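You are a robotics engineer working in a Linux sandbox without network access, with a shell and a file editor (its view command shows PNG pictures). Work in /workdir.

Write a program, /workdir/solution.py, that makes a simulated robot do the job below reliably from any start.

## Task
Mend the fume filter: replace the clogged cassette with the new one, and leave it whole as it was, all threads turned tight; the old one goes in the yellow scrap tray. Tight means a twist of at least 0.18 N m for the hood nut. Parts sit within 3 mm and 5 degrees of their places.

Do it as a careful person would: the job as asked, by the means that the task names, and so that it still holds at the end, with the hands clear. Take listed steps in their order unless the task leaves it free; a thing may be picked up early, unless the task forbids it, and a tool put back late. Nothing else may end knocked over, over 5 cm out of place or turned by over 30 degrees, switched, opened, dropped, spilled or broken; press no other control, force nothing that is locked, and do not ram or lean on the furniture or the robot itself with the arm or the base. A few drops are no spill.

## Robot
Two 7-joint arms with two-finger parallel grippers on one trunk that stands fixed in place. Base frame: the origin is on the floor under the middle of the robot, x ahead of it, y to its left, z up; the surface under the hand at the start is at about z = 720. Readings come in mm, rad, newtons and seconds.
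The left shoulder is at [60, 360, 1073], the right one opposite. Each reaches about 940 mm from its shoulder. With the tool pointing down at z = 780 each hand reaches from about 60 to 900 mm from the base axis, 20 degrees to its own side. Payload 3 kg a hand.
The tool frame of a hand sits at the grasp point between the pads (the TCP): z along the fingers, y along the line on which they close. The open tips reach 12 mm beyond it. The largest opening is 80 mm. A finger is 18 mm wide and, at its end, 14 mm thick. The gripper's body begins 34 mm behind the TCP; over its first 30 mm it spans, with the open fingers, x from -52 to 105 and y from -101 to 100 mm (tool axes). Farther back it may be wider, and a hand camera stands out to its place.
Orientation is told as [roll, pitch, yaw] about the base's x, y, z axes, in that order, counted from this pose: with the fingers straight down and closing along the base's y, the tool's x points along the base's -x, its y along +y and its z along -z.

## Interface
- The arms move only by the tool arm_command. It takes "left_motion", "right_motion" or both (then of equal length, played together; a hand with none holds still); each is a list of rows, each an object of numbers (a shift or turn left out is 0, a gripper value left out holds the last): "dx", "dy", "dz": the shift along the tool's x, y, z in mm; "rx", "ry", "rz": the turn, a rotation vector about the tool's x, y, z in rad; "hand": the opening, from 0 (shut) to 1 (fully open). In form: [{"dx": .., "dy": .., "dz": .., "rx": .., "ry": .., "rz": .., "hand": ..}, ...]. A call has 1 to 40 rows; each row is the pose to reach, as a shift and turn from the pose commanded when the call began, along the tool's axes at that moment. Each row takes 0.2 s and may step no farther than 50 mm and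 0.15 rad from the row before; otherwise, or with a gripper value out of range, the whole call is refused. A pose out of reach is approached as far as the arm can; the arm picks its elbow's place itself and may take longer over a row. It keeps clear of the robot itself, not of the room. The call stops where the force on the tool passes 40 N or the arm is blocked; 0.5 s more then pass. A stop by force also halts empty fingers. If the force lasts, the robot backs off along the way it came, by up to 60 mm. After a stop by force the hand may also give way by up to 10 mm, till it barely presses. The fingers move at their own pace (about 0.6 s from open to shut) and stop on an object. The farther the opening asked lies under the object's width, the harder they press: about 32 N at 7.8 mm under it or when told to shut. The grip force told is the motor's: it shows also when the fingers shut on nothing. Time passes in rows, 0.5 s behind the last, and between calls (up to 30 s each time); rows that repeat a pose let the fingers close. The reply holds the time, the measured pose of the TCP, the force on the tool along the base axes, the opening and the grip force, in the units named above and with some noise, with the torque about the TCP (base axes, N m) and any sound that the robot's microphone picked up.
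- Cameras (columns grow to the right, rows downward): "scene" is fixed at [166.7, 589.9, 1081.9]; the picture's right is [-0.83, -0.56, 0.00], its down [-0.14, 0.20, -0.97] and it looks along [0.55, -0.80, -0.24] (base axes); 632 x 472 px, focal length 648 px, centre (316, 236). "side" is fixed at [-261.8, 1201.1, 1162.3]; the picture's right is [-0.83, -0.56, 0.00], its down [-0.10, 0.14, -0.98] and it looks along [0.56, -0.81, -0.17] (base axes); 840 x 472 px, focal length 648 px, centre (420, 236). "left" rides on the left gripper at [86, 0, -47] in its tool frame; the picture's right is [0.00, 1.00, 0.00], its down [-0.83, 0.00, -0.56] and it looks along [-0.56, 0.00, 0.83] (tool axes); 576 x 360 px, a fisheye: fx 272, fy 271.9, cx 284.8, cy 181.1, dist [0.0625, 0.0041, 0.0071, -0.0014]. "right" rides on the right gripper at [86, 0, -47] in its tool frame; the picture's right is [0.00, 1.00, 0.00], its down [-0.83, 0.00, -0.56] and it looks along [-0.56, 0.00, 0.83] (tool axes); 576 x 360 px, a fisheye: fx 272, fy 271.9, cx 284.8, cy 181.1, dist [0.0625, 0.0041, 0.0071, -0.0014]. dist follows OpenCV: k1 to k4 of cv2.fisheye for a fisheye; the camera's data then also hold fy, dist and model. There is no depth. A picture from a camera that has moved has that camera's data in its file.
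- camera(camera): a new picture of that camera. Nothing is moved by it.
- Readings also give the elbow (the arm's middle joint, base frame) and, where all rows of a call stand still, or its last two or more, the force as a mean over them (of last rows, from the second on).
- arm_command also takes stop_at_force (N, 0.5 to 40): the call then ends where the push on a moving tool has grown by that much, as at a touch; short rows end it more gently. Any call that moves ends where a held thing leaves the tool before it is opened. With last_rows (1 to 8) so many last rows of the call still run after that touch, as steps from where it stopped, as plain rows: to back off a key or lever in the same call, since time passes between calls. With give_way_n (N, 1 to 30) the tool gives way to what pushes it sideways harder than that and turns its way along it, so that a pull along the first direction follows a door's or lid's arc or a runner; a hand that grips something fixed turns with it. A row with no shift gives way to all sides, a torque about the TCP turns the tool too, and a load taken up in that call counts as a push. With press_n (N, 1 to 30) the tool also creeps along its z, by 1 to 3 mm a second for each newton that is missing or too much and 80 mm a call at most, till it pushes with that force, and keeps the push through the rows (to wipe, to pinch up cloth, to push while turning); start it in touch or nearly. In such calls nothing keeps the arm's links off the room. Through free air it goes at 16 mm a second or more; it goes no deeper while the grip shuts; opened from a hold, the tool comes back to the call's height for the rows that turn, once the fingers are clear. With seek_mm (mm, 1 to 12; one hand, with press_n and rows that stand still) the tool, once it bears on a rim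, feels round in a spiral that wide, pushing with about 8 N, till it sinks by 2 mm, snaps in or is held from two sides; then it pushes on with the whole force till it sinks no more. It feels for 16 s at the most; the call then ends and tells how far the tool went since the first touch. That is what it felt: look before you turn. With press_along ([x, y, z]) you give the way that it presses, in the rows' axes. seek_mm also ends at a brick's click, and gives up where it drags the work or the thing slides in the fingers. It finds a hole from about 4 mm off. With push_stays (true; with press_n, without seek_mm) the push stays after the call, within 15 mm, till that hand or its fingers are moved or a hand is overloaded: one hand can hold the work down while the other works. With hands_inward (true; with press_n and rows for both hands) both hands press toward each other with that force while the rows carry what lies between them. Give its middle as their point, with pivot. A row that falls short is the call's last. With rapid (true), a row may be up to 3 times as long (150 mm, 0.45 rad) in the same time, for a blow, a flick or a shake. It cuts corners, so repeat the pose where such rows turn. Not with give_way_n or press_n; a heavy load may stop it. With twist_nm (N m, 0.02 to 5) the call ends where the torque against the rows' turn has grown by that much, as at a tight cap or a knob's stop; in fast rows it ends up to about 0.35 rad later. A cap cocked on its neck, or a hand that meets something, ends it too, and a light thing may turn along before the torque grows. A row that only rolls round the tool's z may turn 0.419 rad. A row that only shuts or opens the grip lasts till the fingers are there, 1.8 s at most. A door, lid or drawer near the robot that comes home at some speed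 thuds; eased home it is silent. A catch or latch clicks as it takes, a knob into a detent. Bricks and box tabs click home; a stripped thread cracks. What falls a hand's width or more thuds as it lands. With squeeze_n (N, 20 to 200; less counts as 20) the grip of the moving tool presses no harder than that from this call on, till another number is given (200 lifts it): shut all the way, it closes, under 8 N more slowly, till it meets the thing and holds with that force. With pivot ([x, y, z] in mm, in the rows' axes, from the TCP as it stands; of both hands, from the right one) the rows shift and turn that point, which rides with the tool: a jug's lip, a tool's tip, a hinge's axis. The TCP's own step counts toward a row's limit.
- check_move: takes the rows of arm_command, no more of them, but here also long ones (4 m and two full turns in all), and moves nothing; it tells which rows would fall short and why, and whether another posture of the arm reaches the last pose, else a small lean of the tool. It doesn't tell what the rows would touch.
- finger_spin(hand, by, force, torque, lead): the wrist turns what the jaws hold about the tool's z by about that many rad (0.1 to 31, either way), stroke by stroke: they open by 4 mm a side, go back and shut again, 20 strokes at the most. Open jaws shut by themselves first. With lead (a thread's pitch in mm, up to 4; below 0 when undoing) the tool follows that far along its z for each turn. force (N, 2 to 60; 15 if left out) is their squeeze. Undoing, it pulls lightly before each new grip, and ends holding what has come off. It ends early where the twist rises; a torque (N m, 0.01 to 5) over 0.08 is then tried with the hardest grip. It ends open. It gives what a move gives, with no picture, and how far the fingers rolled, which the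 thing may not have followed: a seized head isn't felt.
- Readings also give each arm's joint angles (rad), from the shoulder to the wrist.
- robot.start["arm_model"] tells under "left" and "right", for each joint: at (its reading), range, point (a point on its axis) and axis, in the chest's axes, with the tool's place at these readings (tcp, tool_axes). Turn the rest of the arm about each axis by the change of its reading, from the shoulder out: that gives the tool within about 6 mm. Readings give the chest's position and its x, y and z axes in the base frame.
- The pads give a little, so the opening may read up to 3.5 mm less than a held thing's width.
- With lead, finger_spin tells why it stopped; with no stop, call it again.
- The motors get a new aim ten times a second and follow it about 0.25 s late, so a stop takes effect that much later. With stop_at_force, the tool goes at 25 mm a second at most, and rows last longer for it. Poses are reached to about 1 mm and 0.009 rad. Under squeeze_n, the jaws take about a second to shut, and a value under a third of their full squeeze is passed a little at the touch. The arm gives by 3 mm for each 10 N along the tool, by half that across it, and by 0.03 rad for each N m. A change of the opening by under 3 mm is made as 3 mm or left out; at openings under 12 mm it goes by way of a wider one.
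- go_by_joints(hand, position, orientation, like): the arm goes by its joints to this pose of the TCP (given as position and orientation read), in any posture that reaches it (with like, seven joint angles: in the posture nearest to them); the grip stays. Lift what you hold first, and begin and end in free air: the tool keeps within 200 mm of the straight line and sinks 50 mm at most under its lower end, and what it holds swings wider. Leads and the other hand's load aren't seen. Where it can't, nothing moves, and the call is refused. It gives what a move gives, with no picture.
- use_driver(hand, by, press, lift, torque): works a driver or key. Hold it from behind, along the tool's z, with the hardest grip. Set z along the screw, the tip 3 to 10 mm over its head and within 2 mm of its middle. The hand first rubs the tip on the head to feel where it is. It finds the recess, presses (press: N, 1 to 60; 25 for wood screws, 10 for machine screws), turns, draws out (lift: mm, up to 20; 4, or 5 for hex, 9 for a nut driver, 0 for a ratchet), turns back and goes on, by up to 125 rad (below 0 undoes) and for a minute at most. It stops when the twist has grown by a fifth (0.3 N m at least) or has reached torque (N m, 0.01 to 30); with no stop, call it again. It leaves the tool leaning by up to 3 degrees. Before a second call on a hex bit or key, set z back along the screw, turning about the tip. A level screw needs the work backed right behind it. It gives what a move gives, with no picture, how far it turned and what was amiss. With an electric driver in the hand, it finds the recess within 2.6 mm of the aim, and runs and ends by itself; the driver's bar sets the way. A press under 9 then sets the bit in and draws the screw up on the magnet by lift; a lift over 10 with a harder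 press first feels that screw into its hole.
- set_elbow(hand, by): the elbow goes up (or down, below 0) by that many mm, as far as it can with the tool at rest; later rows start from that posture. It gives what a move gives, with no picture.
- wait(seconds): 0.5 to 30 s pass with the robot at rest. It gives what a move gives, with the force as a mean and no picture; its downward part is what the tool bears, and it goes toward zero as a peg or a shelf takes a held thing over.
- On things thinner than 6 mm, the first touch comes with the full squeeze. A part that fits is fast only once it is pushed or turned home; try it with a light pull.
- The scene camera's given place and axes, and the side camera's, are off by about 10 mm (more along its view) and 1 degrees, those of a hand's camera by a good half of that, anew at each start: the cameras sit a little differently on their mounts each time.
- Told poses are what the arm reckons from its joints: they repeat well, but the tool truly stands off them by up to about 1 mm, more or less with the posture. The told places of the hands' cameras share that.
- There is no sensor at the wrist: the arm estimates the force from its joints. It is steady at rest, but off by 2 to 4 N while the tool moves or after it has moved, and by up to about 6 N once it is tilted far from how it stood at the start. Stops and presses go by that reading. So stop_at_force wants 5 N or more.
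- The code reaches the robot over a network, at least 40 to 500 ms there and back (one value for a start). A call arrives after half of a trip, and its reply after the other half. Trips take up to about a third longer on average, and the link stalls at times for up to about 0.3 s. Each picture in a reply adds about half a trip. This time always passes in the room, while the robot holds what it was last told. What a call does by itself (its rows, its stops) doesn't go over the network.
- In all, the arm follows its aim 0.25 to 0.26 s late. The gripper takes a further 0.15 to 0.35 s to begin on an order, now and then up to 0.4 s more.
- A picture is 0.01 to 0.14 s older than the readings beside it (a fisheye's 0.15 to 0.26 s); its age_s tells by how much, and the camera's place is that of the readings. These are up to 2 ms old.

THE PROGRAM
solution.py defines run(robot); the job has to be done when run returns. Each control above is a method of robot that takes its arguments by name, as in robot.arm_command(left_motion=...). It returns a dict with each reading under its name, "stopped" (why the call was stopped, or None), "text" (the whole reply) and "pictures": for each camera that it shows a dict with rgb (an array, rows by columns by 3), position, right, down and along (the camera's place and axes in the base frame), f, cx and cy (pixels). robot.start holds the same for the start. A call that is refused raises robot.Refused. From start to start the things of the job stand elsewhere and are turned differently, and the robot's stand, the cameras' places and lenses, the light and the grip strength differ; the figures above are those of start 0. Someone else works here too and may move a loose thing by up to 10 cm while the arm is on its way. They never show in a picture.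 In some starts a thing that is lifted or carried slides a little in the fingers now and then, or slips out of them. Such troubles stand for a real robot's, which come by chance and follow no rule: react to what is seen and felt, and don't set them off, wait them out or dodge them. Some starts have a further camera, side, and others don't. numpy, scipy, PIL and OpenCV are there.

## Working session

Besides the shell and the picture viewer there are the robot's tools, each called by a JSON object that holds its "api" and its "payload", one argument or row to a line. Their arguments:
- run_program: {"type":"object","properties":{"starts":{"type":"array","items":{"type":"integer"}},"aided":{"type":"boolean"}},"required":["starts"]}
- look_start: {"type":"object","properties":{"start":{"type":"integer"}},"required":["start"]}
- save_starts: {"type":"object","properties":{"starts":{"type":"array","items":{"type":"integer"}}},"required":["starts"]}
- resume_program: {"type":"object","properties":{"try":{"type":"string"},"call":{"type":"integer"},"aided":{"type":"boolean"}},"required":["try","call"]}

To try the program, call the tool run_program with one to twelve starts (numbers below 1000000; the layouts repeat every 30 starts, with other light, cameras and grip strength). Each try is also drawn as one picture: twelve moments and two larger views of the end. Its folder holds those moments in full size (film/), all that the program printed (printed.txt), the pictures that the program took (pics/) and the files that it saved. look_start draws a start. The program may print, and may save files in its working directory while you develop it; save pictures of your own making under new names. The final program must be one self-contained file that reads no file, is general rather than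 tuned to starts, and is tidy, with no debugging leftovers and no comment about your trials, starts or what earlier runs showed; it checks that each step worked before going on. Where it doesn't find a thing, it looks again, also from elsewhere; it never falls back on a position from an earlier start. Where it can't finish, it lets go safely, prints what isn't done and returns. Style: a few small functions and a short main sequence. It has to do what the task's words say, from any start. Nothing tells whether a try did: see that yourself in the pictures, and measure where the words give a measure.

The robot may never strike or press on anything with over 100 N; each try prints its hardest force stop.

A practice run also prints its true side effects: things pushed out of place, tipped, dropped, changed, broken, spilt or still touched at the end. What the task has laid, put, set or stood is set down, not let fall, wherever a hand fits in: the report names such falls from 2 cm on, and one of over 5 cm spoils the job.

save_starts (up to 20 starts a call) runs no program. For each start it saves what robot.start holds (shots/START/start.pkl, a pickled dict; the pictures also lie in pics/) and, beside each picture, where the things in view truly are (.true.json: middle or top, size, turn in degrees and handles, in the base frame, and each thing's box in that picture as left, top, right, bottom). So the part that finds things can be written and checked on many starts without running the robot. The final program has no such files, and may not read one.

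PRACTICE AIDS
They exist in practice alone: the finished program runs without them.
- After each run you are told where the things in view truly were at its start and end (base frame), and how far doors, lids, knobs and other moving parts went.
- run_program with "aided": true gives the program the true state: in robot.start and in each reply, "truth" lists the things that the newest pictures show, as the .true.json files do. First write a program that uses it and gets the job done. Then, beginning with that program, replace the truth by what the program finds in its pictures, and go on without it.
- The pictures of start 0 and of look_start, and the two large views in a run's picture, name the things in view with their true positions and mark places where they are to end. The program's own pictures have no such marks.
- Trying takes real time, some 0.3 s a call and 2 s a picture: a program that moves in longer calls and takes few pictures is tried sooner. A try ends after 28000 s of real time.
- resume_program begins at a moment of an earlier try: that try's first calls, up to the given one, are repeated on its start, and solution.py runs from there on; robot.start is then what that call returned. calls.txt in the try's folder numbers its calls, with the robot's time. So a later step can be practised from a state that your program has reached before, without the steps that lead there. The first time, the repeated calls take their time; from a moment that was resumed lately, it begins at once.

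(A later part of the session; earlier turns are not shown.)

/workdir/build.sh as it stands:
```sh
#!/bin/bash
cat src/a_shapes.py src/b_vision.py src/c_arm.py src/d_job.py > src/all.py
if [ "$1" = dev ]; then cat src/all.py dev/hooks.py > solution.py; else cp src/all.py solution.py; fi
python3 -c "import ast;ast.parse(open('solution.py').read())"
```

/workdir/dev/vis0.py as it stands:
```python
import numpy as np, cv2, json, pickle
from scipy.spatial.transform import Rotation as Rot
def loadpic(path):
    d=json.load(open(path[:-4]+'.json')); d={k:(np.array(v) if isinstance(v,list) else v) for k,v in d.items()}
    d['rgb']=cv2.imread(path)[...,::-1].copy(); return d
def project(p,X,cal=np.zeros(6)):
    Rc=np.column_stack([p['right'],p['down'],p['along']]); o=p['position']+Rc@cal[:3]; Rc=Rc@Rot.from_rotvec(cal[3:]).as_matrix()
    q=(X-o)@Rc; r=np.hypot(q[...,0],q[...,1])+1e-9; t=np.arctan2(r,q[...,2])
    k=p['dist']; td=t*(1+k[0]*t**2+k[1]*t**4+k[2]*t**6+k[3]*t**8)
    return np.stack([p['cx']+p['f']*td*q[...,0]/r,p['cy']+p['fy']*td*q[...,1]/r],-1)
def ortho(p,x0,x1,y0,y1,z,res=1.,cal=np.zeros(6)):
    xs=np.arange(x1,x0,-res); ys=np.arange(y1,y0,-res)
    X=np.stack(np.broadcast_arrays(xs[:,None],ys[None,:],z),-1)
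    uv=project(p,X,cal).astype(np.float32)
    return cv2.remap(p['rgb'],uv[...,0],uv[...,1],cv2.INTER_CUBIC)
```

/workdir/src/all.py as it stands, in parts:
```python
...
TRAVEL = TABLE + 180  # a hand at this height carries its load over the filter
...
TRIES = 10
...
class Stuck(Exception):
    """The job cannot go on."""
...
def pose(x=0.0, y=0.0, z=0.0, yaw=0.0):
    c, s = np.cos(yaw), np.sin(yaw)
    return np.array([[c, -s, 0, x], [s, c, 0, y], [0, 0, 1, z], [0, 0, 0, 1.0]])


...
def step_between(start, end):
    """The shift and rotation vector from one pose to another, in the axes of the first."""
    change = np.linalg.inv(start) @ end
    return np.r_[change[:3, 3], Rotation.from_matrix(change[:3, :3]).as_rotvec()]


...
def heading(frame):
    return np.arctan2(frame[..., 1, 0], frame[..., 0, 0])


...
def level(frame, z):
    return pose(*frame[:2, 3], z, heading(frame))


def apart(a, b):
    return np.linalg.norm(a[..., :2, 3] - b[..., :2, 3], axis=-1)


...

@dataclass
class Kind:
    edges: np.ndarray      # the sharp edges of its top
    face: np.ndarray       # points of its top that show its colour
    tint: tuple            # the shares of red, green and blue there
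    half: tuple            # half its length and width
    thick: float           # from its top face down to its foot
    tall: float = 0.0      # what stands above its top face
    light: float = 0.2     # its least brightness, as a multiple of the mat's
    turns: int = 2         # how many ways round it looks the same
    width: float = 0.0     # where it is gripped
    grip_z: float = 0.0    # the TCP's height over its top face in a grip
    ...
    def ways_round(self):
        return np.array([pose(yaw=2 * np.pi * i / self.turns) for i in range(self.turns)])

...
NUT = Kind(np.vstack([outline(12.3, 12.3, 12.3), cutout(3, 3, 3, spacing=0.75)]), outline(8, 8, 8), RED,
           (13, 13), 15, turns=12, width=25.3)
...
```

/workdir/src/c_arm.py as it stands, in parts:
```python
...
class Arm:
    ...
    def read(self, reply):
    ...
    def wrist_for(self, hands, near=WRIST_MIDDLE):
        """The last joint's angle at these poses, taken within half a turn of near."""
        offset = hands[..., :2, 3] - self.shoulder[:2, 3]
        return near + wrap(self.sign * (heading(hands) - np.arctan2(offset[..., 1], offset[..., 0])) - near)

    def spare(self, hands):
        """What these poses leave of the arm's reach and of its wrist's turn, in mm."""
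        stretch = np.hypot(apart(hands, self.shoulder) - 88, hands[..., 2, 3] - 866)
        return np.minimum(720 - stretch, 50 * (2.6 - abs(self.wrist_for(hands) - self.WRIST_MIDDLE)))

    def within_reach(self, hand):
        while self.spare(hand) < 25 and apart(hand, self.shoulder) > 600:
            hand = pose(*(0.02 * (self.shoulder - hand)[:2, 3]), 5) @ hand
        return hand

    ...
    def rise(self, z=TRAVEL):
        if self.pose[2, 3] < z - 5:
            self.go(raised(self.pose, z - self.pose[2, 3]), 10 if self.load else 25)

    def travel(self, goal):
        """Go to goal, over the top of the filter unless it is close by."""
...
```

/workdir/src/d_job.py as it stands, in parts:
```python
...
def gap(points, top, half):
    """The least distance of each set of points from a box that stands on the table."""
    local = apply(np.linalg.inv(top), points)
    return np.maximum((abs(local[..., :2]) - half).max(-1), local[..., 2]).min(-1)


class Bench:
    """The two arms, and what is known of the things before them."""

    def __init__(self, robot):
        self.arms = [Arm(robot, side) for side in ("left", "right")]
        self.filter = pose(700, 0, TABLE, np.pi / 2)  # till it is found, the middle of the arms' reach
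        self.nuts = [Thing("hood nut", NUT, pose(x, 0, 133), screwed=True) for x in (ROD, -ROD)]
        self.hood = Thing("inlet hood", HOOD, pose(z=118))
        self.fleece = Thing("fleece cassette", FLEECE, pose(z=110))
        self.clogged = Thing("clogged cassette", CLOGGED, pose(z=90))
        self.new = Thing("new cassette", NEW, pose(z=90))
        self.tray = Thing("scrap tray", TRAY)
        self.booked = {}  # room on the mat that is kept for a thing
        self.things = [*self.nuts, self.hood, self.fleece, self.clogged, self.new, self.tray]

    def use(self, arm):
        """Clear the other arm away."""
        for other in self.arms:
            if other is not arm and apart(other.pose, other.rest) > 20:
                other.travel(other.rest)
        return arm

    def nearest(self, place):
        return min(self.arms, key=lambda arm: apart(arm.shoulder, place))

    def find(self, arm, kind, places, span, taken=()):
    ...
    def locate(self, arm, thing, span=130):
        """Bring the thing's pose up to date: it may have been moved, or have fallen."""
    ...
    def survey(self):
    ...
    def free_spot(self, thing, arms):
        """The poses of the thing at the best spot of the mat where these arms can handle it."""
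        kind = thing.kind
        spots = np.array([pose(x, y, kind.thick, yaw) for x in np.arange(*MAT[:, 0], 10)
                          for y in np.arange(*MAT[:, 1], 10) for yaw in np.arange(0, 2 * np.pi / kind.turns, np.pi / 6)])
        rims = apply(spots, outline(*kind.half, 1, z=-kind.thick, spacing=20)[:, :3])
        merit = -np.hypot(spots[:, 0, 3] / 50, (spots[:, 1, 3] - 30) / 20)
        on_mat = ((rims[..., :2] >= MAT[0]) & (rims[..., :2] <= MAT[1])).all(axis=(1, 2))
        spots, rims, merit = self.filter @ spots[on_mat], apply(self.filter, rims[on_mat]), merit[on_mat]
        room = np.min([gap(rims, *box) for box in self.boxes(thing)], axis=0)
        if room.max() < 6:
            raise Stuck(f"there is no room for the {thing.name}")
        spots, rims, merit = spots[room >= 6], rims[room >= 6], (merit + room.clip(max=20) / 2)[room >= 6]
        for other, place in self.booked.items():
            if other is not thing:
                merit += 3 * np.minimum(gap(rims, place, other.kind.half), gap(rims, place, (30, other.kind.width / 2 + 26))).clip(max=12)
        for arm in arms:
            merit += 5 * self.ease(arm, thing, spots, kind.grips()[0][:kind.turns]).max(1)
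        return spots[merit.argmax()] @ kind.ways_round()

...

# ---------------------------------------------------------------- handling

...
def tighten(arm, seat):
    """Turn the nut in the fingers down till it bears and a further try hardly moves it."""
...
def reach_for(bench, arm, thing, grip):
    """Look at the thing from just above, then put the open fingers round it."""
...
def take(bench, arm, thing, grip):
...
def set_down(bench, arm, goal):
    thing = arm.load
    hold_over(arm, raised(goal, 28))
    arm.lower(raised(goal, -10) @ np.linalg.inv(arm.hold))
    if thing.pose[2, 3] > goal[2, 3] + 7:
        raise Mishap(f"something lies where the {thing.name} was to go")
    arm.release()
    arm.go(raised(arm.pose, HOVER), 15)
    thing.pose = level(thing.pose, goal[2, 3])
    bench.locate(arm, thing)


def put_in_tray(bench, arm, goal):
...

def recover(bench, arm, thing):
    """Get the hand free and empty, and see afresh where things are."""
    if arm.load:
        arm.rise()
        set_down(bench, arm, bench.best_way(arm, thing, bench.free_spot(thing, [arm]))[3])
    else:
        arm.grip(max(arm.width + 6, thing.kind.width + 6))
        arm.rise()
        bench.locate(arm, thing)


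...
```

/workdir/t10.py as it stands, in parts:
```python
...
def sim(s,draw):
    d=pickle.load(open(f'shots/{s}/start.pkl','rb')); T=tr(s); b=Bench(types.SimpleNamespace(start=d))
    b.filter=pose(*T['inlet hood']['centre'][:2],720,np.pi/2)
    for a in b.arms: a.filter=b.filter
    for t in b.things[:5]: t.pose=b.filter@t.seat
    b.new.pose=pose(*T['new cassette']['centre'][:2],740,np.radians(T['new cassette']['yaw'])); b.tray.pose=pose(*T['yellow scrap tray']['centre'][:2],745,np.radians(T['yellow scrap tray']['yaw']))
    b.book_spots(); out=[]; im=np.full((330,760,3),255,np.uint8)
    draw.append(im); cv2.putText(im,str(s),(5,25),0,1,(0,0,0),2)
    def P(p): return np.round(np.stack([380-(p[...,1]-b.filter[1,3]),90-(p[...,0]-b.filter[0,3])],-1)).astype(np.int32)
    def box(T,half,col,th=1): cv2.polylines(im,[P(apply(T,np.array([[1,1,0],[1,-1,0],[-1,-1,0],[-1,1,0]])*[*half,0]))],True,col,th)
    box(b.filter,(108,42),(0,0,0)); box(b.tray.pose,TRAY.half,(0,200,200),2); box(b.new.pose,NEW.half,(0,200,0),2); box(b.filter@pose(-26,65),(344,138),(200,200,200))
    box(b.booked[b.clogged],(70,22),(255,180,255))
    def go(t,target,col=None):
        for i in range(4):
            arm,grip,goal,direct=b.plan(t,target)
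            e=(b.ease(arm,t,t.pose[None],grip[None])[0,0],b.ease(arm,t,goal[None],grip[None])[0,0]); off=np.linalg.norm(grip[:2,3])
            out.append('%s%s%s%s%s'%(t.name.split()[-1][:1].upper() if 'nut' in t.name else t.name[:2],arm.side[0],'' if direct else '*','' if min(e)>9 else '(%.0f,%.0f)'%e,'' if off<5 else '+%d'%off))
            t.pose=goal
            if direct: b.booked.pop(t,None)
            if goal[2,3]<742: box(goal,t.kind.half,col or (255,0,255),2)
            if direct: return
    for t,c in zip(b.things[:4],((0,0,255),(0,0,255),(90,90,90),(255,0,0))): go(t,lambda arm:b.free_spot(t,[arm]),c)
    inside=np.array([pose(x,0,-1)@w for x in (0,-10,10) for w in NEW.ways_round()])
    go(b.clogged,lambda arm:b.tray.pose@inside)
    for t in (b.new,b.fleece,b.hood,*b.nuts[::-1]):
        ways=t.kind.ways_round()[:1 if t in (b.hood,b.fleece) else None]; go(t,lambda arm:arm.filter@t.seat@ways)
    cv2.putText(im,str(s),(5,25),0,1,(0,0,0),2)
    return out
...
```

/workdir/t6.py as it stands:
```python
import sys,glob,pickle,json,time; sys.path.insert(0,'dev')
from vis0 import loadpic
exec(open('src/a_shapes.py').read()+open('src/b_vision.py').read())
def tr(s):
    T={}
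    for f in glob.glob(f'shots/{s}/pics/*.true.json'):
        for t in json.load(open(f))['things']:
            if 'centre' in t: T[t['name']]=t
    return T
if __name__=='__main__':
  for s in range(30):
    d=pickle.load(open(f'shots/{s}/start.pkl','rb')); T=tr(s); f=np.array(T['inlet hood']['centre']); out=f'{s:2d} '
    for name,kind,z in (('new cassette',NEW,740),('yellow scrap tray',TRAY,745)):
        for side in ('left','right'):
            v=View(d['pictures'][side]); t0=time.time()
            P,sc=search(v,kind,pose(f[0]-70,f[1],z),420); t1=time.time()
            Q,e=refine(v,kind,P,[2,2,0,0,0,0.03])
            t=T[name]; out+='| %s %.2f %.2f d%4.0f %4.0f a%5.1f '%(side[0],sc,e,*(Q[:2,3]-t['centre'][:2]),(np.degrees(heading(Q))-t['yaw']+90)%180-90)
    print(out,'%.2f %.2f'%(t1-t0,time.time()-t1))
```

View /workdir/start0/pics/000_left.png

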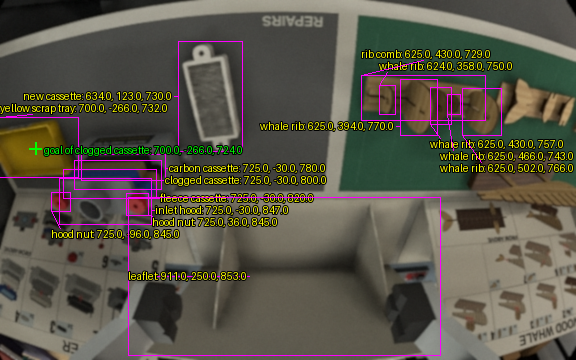

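View /workdir/v/a.png

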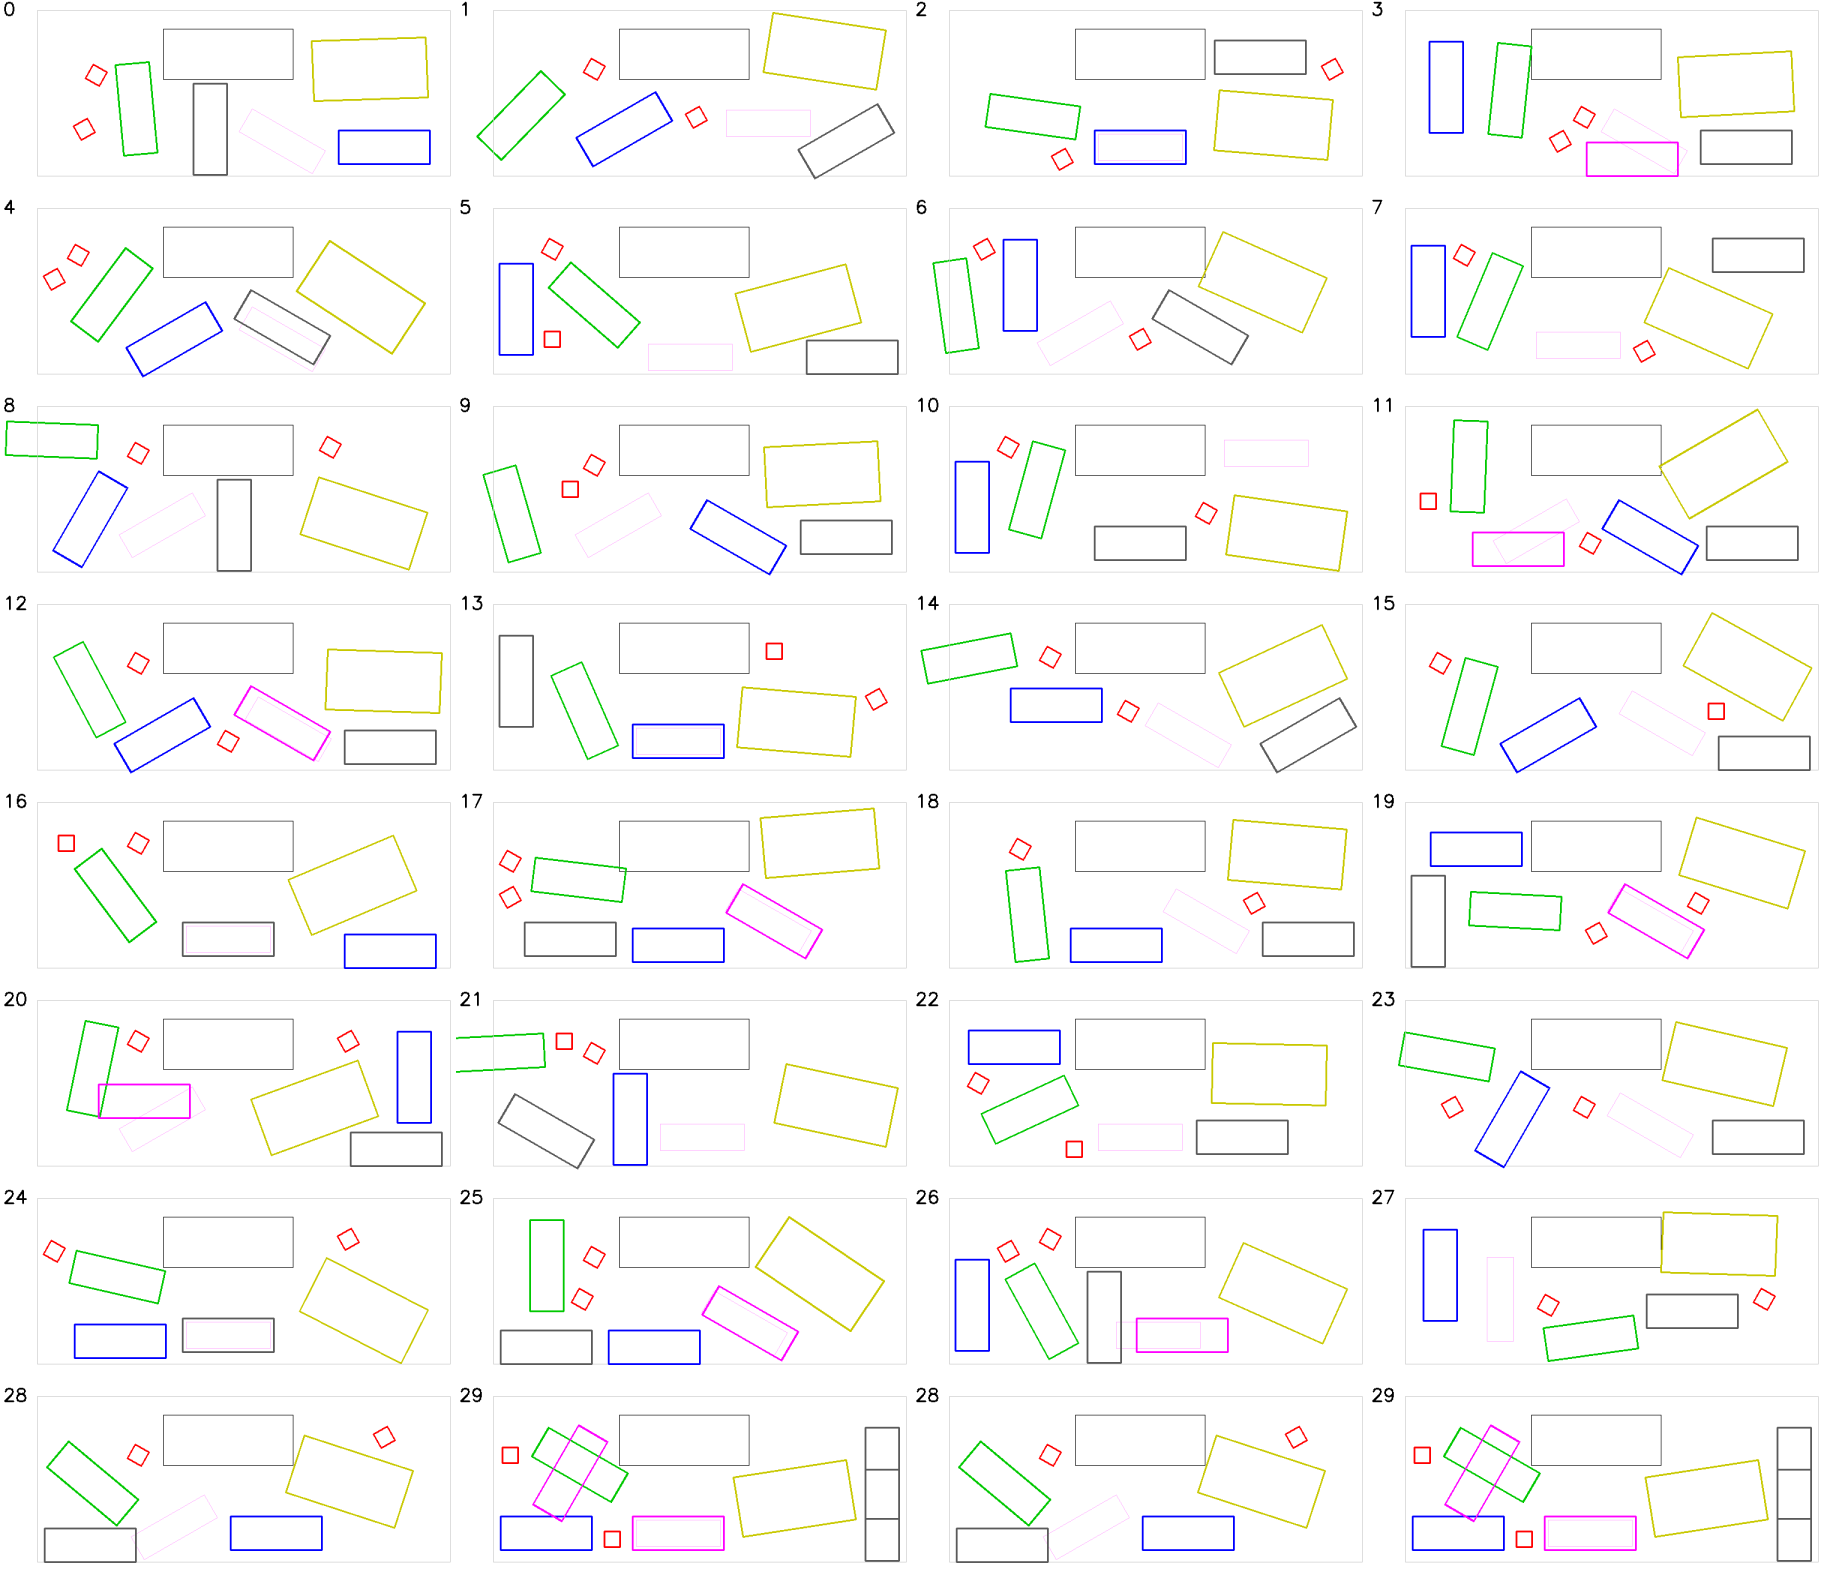

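```bash
cd /workdir && cp -r src dev/src_v1 && python3 - <<'EOF'
import re
p='src/d_job.py'; s=open(p).read()

s=s.replace('''        self.booked = {}  # room on the mat that is kept for a thing
        self.things = [*self.nuts, self.hood, self.fleece, self.clogged, self.new, self.tray]

    def use(self, arm):
        """Clear the other arm away."""
        for other in self.arms:
            if other is not arm and apart(other.pose, other.rest) > 20:
                other.travel(other.rest)
        return arm
''','''        self.things = [*self.nuts, self.hood, self.fleece, self.clogged, self.new, self.tray]
        self.booked = {}  # room on the mat that is kept for a thing
        self.working = self.arms[1]

    def use(self, arm):
        """Make this the working arm and clear the other away."""
        for other in self.arms:
            if other is not arm and apart(other.pose, other.rest) > 20:
                other.travel(other.rest)
        self.working = arm
        return arm
''')

a=s.index('        for other, place in self.booked.items():'); b=s.index('# ---------------------------------------------------------------- handling')
s=s[:a]+'''        for other in self.things:
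            if other is not thing:
                place, finger_room = self.booked.get(other, other.pose), (30, other.kind.width / 2 + 26)
                merit += 3 * np.minimum(gap(rims, place, other.kind.half), gap(rims, place, finger_room)).clip(max=12)
        for arm in arms:
            merit += 5 * self.ease(arm, thing, spots, kind.grips()[0][:kind.turns]).max(1)
        return spots[merit.argmax()] @ kind.ways_round()

    def book_spots(self):
        """Keep room for the large parts, and for a change of hands where no arm spans filter and tray."""
        if max(min(arm.reach_left(t.pose) for t in (self.clogged, self.tray)) for arm in self.arms) < 0:
            self.booked[self.clogged] = self.free_spot(self.clogged, self.arms)[0]
        for thing in (self.fleece, self.hood):
            self.booked[thing] = self.free_spot(thing, [self.nearest(self.filter)])[0]

    def way(self, arm, thing, start, goals):
        """The arm's best way to carry the thing from start to one of the goals in one grip."""
        grips, cost = thing.kind.grips()
        ends = start[None], goals
        ease = np.minimum(*(self.ease(arm, thing, end, grips) for end in ends))
        wrists = sum(abs(arm.wrist_for(end[:, None] @ grips) - arm.WRIST_MIDDLE) for end in ends)
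        stretch = sum(apart(arm.shoulder, end[0]) for end in ends)
        merit = ease - cost - wrists - stretch / 100 - apart(goals, goals[0])[:, None] / 5
        goal, grip = np.unravel_index(merit.argmax(), merit.shape)
        return Way(arm, grips[grip], goals[goal], ease[goal, grip], merit[goal, grip])

    def best_way(self, thing, target):
        """The better arm's way to one of the poses target(arm)."""
        return max((self.way(arm, thing, thing.pose, target(arm)) for arm in self.arms), key=lambda way: way.merit)

    def detour(self, thing, target):
        """Where no one grip spans the way to target, the way to a spot for a new grip; else None."""
        direct = self.best_way(thing, target)
        if direct.ease >= 3:
            return None
        taker = self.best_way(thing, lambda arm: thing.pose[None]).arm
        putter = max(self.arms, key=lambda arm: self.way(arm, thing, target(arm)[0], target(arm)).merit)
        legs = [(self.way(taker, thing, thing.pose, spot[None]), self.way(putter, thing, spot, target(putter)))
                for spot in self.free_spot(thing, {taker, putter})]
        there, onward = max(legs, key=lambda pair: pair[0].merit + pair[1].merit)
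        return there if min(there.ease, onward.ease) > direct.ease + 3 else None


'''+s[b:]

s=s.replace('''class Bench:
''','''@dataclass
class Way:
    arm: Arm
    grip: np.ndarray
    goal: np.ndarray
    ease: float
    merit: float


class Bench:
''')

s=s.replace('''    thing.pose = level(thing.pose, goal[2, 3])
    bench.locate(arm, thing)
''','''    thing.pose = level(thing.pose, goal[2, 3])
    bench.booked.pop(thing, None)
    bench.locate(arm, thing)
''')

a=s.index('def recover(')
s=s[:a]+'''def recover(bench, thing):
    """Get the working hand free and empty, and see afresh where the thing is."""
    arm = bench.working
    if arm.load:
        arm.rise()
        spots = bench.free_spot(thing, [arm])
        set_down(bench, arm, spots[bench.ease(arm, thing, spots, np.linalg.inv(arm.hold)[None]).argmax()])
    else:
        arm.grip(max(arm.width, thing.kind.width) + 6)
        arm.rise()
        bench.locate(arm, thing)


def carry(bench, thing, way, put):
    take(bench, way.arm, thing, way.grip)
    put(bench, way.arm, way.goal)


def bring(bench, thing, target, put):
    """Put the thing at one of the poses target(arm), by way of the mat if need be."""
    detour = bench.detour(thing, target)
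    if detour:
        carry(bench, thing, detour, set_down)
    carry(bench, thing, bench.best_way(thing, target), put)


# ---------------------------------------------------------------- the job

def park(bench, thing):
    carry(bench, thing, bench.best_way(thing, lambda arm: bench.free_spot(thing, [arm])), set_down)


def scrap(bench, thing):
    tray = bench.tray
    arm = bench.use(bench.nearest(tray.pose))
    arm.travel(arm.within_reach(pose(*tray.pose[:2, 3], TRAVEL + 20)))
    bench.locate(arm, tray)
    inside = np.array([pose(x, 0, -1) @ way for x in (0, -10, 10) for way in thing.kind.ways_round()])
    bring(bench, thing, lambda arm: tray.pose @ inside, put_in_tray)


def refit(bench, thing):
    ways = thing.kind.ways_round()[:1 if thing in (bench.hood, bench.fleece) else None]
    bring(bench, thing, lambda arm: arm.filter @ thing.seat @ ways, screw_on if thing.kind is NUT else put_on_rods)


def check_tight(bench, nut):
    way = bench.best_way(nut, lambda arm: nut.pose[None])
    reach_for(bench, way.arm, nut, way.grip)
    tighten(way.arm, nut.pose)
    way.arm.rise()


def persist(bench, step, thing):
    """Do a step; where it goes wrong, free the hand, look again and try anew."""
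    for attempt in range(TRIES):
        try:
            if attempt:
                recover(bench, thing)
            return step(bench, thing)
        except Mishap as mishap:
            print(f"Trying again: {mishap}.")
    raise Stuck(f"no try with the {thing.name} worked")


def clear_away(bench):
    for arm in sorted(bench.arms, key=lambda a: a is not bench.working):
        try:
            if arm.load:
                recover(bench, arm.load)
            arm.grip(arm.width + 6)
            arm.rise()
            arm.travel(arm.rest)
        except (Mishap, Stuck) as why:
            print(f"The {arm.side} hand is not clear: {why}.")


def run(robot):
    bench = Bench(robot)
    steps = [(park, thing) for thing in (*bench.nuts, bench.hood, bench.fleece)] + [(scrap, bench.clogged)]
    steps += [(refit, thing) for thing in (bench.new, bench.fleece, bench.hood, *bench.nuts[::-1])]
    steps += [(check_tight, nut) for nut in bench.nuts]
    try:
        bench.survey()
        while steps:
            persist(bench, *steps[0])
            steps.pop(0)
    except (Mishap, Stuck, robot.Refused) as why:
        print(f"Stopped: {why}. Not done:", ", ".join(f"{step.__name__} {thing.name}" for step, thing in steps))
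    clear_away(bench)
'''
open(p,'w').write(s)

p='src/c_arm.py'; s=open(p).read()
s=s.replace('''    def spare(self, hands):
        """What these poses leave of the arm's reach and of its wrist's turn, in mm."""
        stretch = np.hypot(apart(hands, self.shoulder) - 88, hands[..., 2, 3] - 866)
        return np.minimum(720 - stretch, 50 * (2.6 - abs(self.wrist_for(hands) - self.WRIST_MIDDLE)))
''','''    def reach_left(self, hands):
        return 720 - np.hypot(apart(hands, self.shoulder) - 88, hands[..., 2, 3] - 866)

    def spare(self, hands):
        """What these poses leave of the arm's reach and of its wrist's turn, in mm."""
        return np.minimum(self.reach_left(hands), 50 * (2.6 - abs(self.wrist_for(hands) - self.WRIST_MIDDLE)))
''')
s=s.replace("while self.spare(hand) < 25 and apart(hand, self.shoulder) > 600:","while self.reach_left(hand) < 25:")
open(p,'w').write(s)

p='t10.py'; s=open(p).read()
s=s.replace("    box(b.booked[b.clogged],(70,22),(255,180,255))\n","    if b.clogged in b.booked: box(b.booked[b.clogged],(70,22),(255,180,255))\n")
a=s.index("    def go(t"); b=s.index("    for t,c in zip")
s=s[:a]+'''    def do(t,w,direct,col):
        arm,grip,goal=w.arm,w.grip,w.goal
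        e=(b.ease(arm,t,t.pose[None],grip[None])[0,0],b.ease(arm,t,goal[None],grip[None])[0,0]); off=np.linalg.norm(grip[:2,3])
        out.append('%s%s%s%s%s'%(t.name.split()[-1][:1].upper() if 'nut' in t.name else t.name[:2],arm.side[0],'' if direct else '*','' if min(e)>9 else '(%.0f,%.0f)'%e,'' if off<5 else '+%d'%off))
        t.pose=goal; b.booked.pop(t,None)
        if goal[2,3]<742: box(goal,t.kind.half,col or (255,0,255),2)
    def go(t,target,col=None):
        d=None if col else b.detour(t,target)
        if d: do(t,d,False,col)
        do(t,b.best_way(t,target),True,col)
'''+s[b:]
open(p,'w').write(s)
EOF
./build.sh && time python3 t10.py
```

```text
0 Nl Nr inr flr clr nel+12 flr inr Nr Nl
1 Nl Nr inl flr clr nel flr inl Nr Nl
2 Nr Nr inr flr clr nel flr inr Nr Nr
3 Nl Nl inl fll cll* clr nel(3,10) fll inl Nl Nl
4 Nl Nl inr fll clr nel fll inr Nr Nl
5 Nl Nl inl fll cll nel(3,10) fll inl Nl Nl
6 Nl Nl inl fll cll nel fll inl Nl Nl
7 Nr Nl inl fll clr nel fll inl Nl Nr
8 Nl Nr inl fll clr(5,10)+20 nel fll inl Nr Nl
9 Nl Nl inl fll cll nel fll inl Nl Nl
10 Nl Nr inl flr clr nel flr inl Nr Nl
11 Nl Nl inl fll cll* clr nel fll inl Nl Nl
12 Nl Nl inl fll cll* clr nel fll inl Nl Nl
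13 Nr Nr inl flr(10,6) clr nel(8,10)+12 flr(6,10) inr Nr Nr
14 Nl Nl inl fll cll nel fll inl Nl Nl
15 Nl Nr inl flr clr nel flr inl Nr Nl
16 Nl Nl inr fll cll nel fll inr Nl Nl
17 Nl Nl inl fll cll* clr nel(5,10) fll inl Nl Nl
18 Nl Nr inl flr clr nel flr inl Nr Nl
19 Nl Nl inl fll cll* clr nel fll inl Nl Nl
20 Nl Nr inr flr clr(10,7) nel(10,1)+20 flr inr Nr Nl
21 Nl Nl(1,7) inl fll cll(10,8)+12 nel fll inl Nl(10,1) Nl
22 Nl Nl inl fll(10,8) cll nel fll(8,10) inl Nl Nl
23 Nl Nl inl fll cll nel fll inl Nl Nl
24 Nl Nr inl fll clr(5,10)+20 nel fll inl Nr Nl
25 Nl Nl inl fll cll* clr nel+12 fll inl Nl Nl
26 Nl Nl(1,8) inl fll cll* clr nel fll inl Nl(10,1) Nl
27 Nl Nl inr fll clr nel fll inr Nl Nl
28 Nl Nr inl fll clr(5,10)+20 nel fll inl Nr Nl
29 Nl Nl inl fll cll nel(8,10) fll inl Nl Nl
real	1m15.422s
user	1m14.031s
sys	0m1.297s
```

View /workdir/v/a.png

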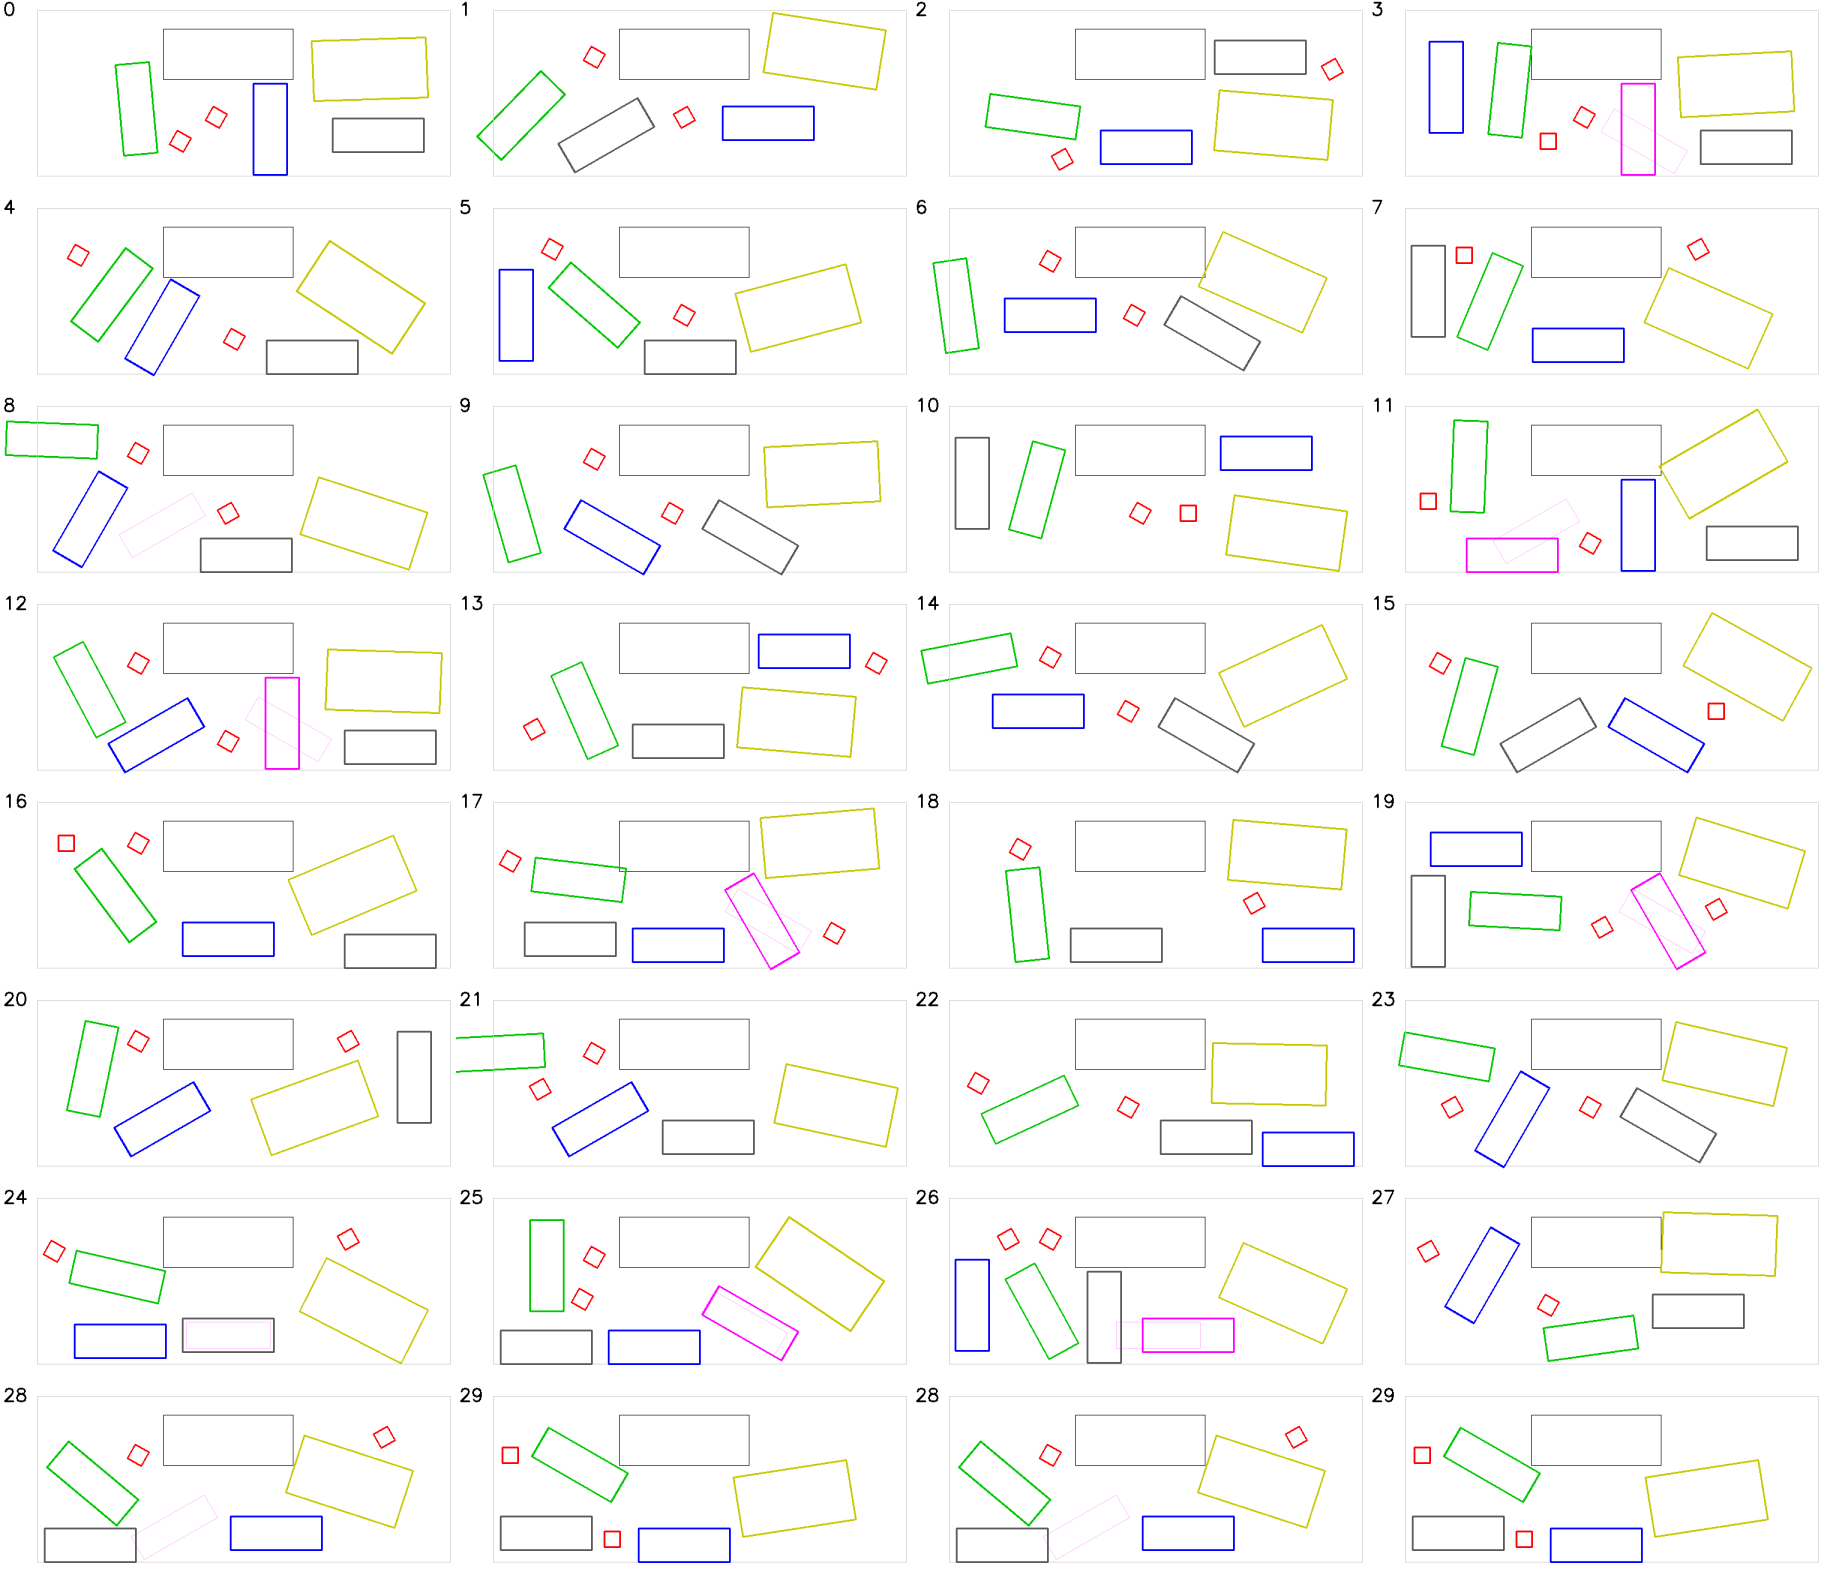

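```bash
cd /workdir && python3 - <<'EOF'
from t6 import tr
import numpy as np
for s in range(30):
    T=tr(s); f=np.array(T['inlet hood']['centre'][:2])
    print(s,f,'L %.0f R %.0f'%(np.hypot(*(f-[60,360])),np.hypot(*(f-[60,-360]))),'new',np.array(T['new cassette']['centre'][:2])-f,'tray',np.array(T['yellow scrap tray']['centre'][:2])-f)
EOF
```

```text
0 [725. -30.] L 771 R 742 new [-91. 153.] tray [ -25. -236.]
1 [675.  20.] L 703 R 723 new [-102.  272.] tray [   5. -234.]
2 [725. -30.] L 771 R 742 new [-104.  179.] tray [-118. -222.]
3 [775. 120.] L 754 R 861 new [-60. 144.] tray [ -50. -233.]
4 [675.  20.] L 703 R 723 new [-71. 194.] tray [ -75. -221.]
5 [725. 120.] L 707 R 820 new [-88. 150.] tray [ -93. -190.]
6 [725. 120.] L 707 R 820 new [-89. 307.] tray [ -50. -204.]
7 [675.  70.] L 680 R 750 new [-82. 177.] tray [-110. -187.]
8 [775.  20.] L 792 R 810 new [ 17. 294.] tray [-122. -226.]
9 [675. 120.] L 660 R 780 new [-106.  287.] tray [ -40. -230.]
10 [675.  70.] L 680 R 750 new [-66. 172.] tray [-138. -244.]
11 [775.  70.] L 772 R 834 new [-27. 212.] tray [ -23. -212.]
12 [775.  70.] L 772 R 834 new [-69. 231.] tray [ -55. -259.]
13 [725. -30.] L 771 R 742 new [-104.  166.] tray [-123. -187.]
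14 [675. 170.] L 644 R 812 new [-17. 285.] tray [ -46. -238.]
15 [675.  20.] L 703 R 723 new [-97. 211.] tray [ -31. -252.]
16 [675. 120.] L 660 R 780 new [-82. 188.] tray [ -65. -207.]
17 [775.  70.] L 772 R 834 new [-56. 176.] tray [   5. -226.]
18 [725.  20.] L 747 R 766 new [-114.  188.] tray [ -14. -245.]
19 [725. 120.] L 707 R 820 new [-108.  135.] tray [ -28. -243.]
20 [775. -30.] L 814 R 787 new [-41. 226.] tray [-106. -144.]
21 [825. 170.] L 788 R 931 new [-14. 309.] tray [-102. -253.]
22 [725. 120.] L 707 R 820 new [-109.  184.] tray [ -50. -215.]
23 [725. 170.] L 692 R 850 new [-21. 249.] tray [ -33. -214.]
24 [775.  20.] L 792 R 810 new [-58. 185.] tray [-114. -226.]
25 [775.  70.] L 772 R 834 new [-39. 229.] tray [ -53. -226.]
26 [825. 170.] L 788 R 931 new [-115.  164.] tray [ -85. -238.]
27 [725.  20.] L 747 R 766 new [-160.    9.] tray [  -3. -205.]
28 [775.  20.] L 792 R 810 new [-72. 226.] tray [ -69. -202.]
29 [775. 170.] L 740 R 890 new [-41. 174.] tray [ -97. -184.]
```

```bash
cd /workdir && cat > dev/hooks.py <<'EOF'


# ================= development hooks =================
_log = open("log.txt", "w")
_state = {"t": 0.0, "truth": [], "calls": 0, "text": "", "reply": {}}
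def _p(*a):
    print("%6.1f #%d" % (_state["t"], _state["calls"]), *a, file=_log, flush=True)
def _f(v, n=1):
    return "[" + " ".join(("%." + str(n) + "f") % x for x in v) + "]"
def _pose(P):
    e = np.degrees(Rotation.from_matrix(P[:3, :3]).as_euler("xyz"))
    return _f(P[:3, 3]) + _f(e)
def _true(thing):
    name = {"scrap tray": "yellow scrap tray"}.get(thing.name, thing.name)
    c = [t for t in _state["truth"] if t.get("name") == name and "centre" in t]
    if not c:
        return "no truth"
    mid = thing.pose @ [0, 0, (thing.kind.tall - thing.kind.thick) / 2, 1]
    t = min(c, key=lambda t: np.linalg.norm(np.array(t["centre"]) - mid[:3]))
    return "est-true %s dyaw %.1f tilt %s" % (_f(mid[:3] - t["centre"]), (np.degrees(heading(thing.pose)) - t.get("yaw", 0) + 90) % 180 - 90, t.get("tilt"))
class _Robot:
    def __init__(self, r):
        self._r = r; self.start = r.start; self.Refused = r.Refused
    def __getattr__(self, name):
        f = getattr(self._r, name)
        def call(**k):
            _state["calls"] += 1
            try:
                r = f(**k)
            except self._r.Refused as e:
                _p("REFUSED", name, e); raise
            _state["t"] = r.get("time_s", _state["t"]); _state["truth"] = r.get("truth", _state["truth"]); _state["text"] = r.get("text", ""); _state["reply"] = r
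            if r.get("stopped") and name == "arm_command" and "stop_at_force" not in k and "seek_mm" not in k:
                _p("STOP", r["stopped"])
            return r
        return call
def _wrap(owner, name, after=None, before=None):
    f = getattr(owner, name) if owner else globals()[name]
    def g(*a, **k):
        if before: before(*a, **k)
        try:
            r = f(*a, **k)
        except (Mishap, Stuck) as e:
            if not getattr(e, "_seen", 0): _p("!!", type(e).__name__, e, "in", name)
            e._seen = 1; raise
        if after: after(r, *a, **k)
        return r
    setattr(owner, name, g) if owner else globals().__setitem__(name, g)
def _ft(arm):
    r = _state["reply"]; return "F" + _f(r[arm.side + "_wrist_force"]) + " M" + _f(r[arm.side + "_moment"], 2) + " w %.1f" % arm.width
_wrap(None, "persist", before=lambda b, s, t: _p("=====", s.__name__, t.name))
_wrap(None, "recover", before=lambda b, t: _p("--- recover", t.name))
_wrap(None, "carry", before=lambda b, t, w, put: _p("carry", w.arm.side, "grip", _pose(w.grip), "goal", _pose(w.goal), "ease %.1f" % w.ease, put.__name__))
_wrap(None, "search", after=lambda r, v, k, near, span, taken=(): span > 50 and _p("   search z %.0f span %.0f -> %.2f" % (near[2, 3], span, r[0])))
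_wrap(None, "refine", after=lambda r, v, e, g, d, finest=0.5: d[2] > 0 and _p("   refine %.2f" % r[0], _f(step_between(g, r[1]) * [1, 1, 1, 57.3, 57.3, 57.3])))
_wrap(None, "fit_mount", after=lambda r, s, g: _p("mount", len(s), _f(r[0] * [1, 1, 1, 57.3, 57.3, 57.3], 2), "filter", _pose(r[1])))
_wrap(Bench, "locate", after=lambda r, b, arm, t, span=130: _p("  locate", t.name, _pose(t.pose), _true(t)))
_wrap(None, "take", after=lambda r, b, arm, t, g: _p("  taken", _ft(arm), _true(t)))
_wrap(None, "hold_over", after=lambda r, arm, place: _p("  hold_over slide %.1f" % r, "hold", _pose(arm.hold), _true(arm.load)))
_wrap(Arm, "lower", after=lambda r, arm, goal, step=3: _p("  lower", r, "off", _f((arm.pose - goal)[:3, 3]), _ft(arm), _true(arm.load) if arm.load else ""))
_wrap(Arm, "seek", after=lambda r, arm, f, rad: _p("  seek", arm.stopped, _pose(arm.pose), _state["reply"].get("the %s tool went since the first touch" % arm.side), _ft(arm)))
_wrap(Arm, "spin", after=lambda r, arm, by, **k: _p("  spin", by, "rolled", r.get("fingers rolled"), (arm.stopped or "")[:70], _f(arm.pose[:3, 3]), _ft(arm),
      [(t["centre"], t["yaw"]) for t in _state["truth"] if t.get("name") == "hood nut" and np.hypot(*(np.array(t["centre"][:2]) - arm.pose[:2, 3])) < 20]))
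_wrap(Arm, "move", after=lambda r, arm, goal, step=35, **k: (("press_n" in k) or (goal[2, 3] > 860 and "stop_at_force" in k and step == 2)) and _p("  move", k, r, _pose(arm.pose), _ft(arm)))
for _n in ("reach_for", "set_down", "put_in_tray", "meet_rods", "put_on_rods", "screw_on", "tighten", "unscrew"):
    _wrap(None, _n)
_wrap(Arm, "go", before=lambda arm, goal, step=35: _state.__setitem__("goal", goal), after=lambda r, arm, goal, step=35: np.linalg.norm((goal - arm.pose)[:3, 3]) > 2.5 and _p("  go short", _pose(goal), _pose(arm.pose)))
_run = run
def run(robot):
    try:
        _run(_Robot(robot))
    finally:
        _p("END last goal", _pose(_state["goal"]))
EOF
./build.sh dev
```

```text
(no output)
```

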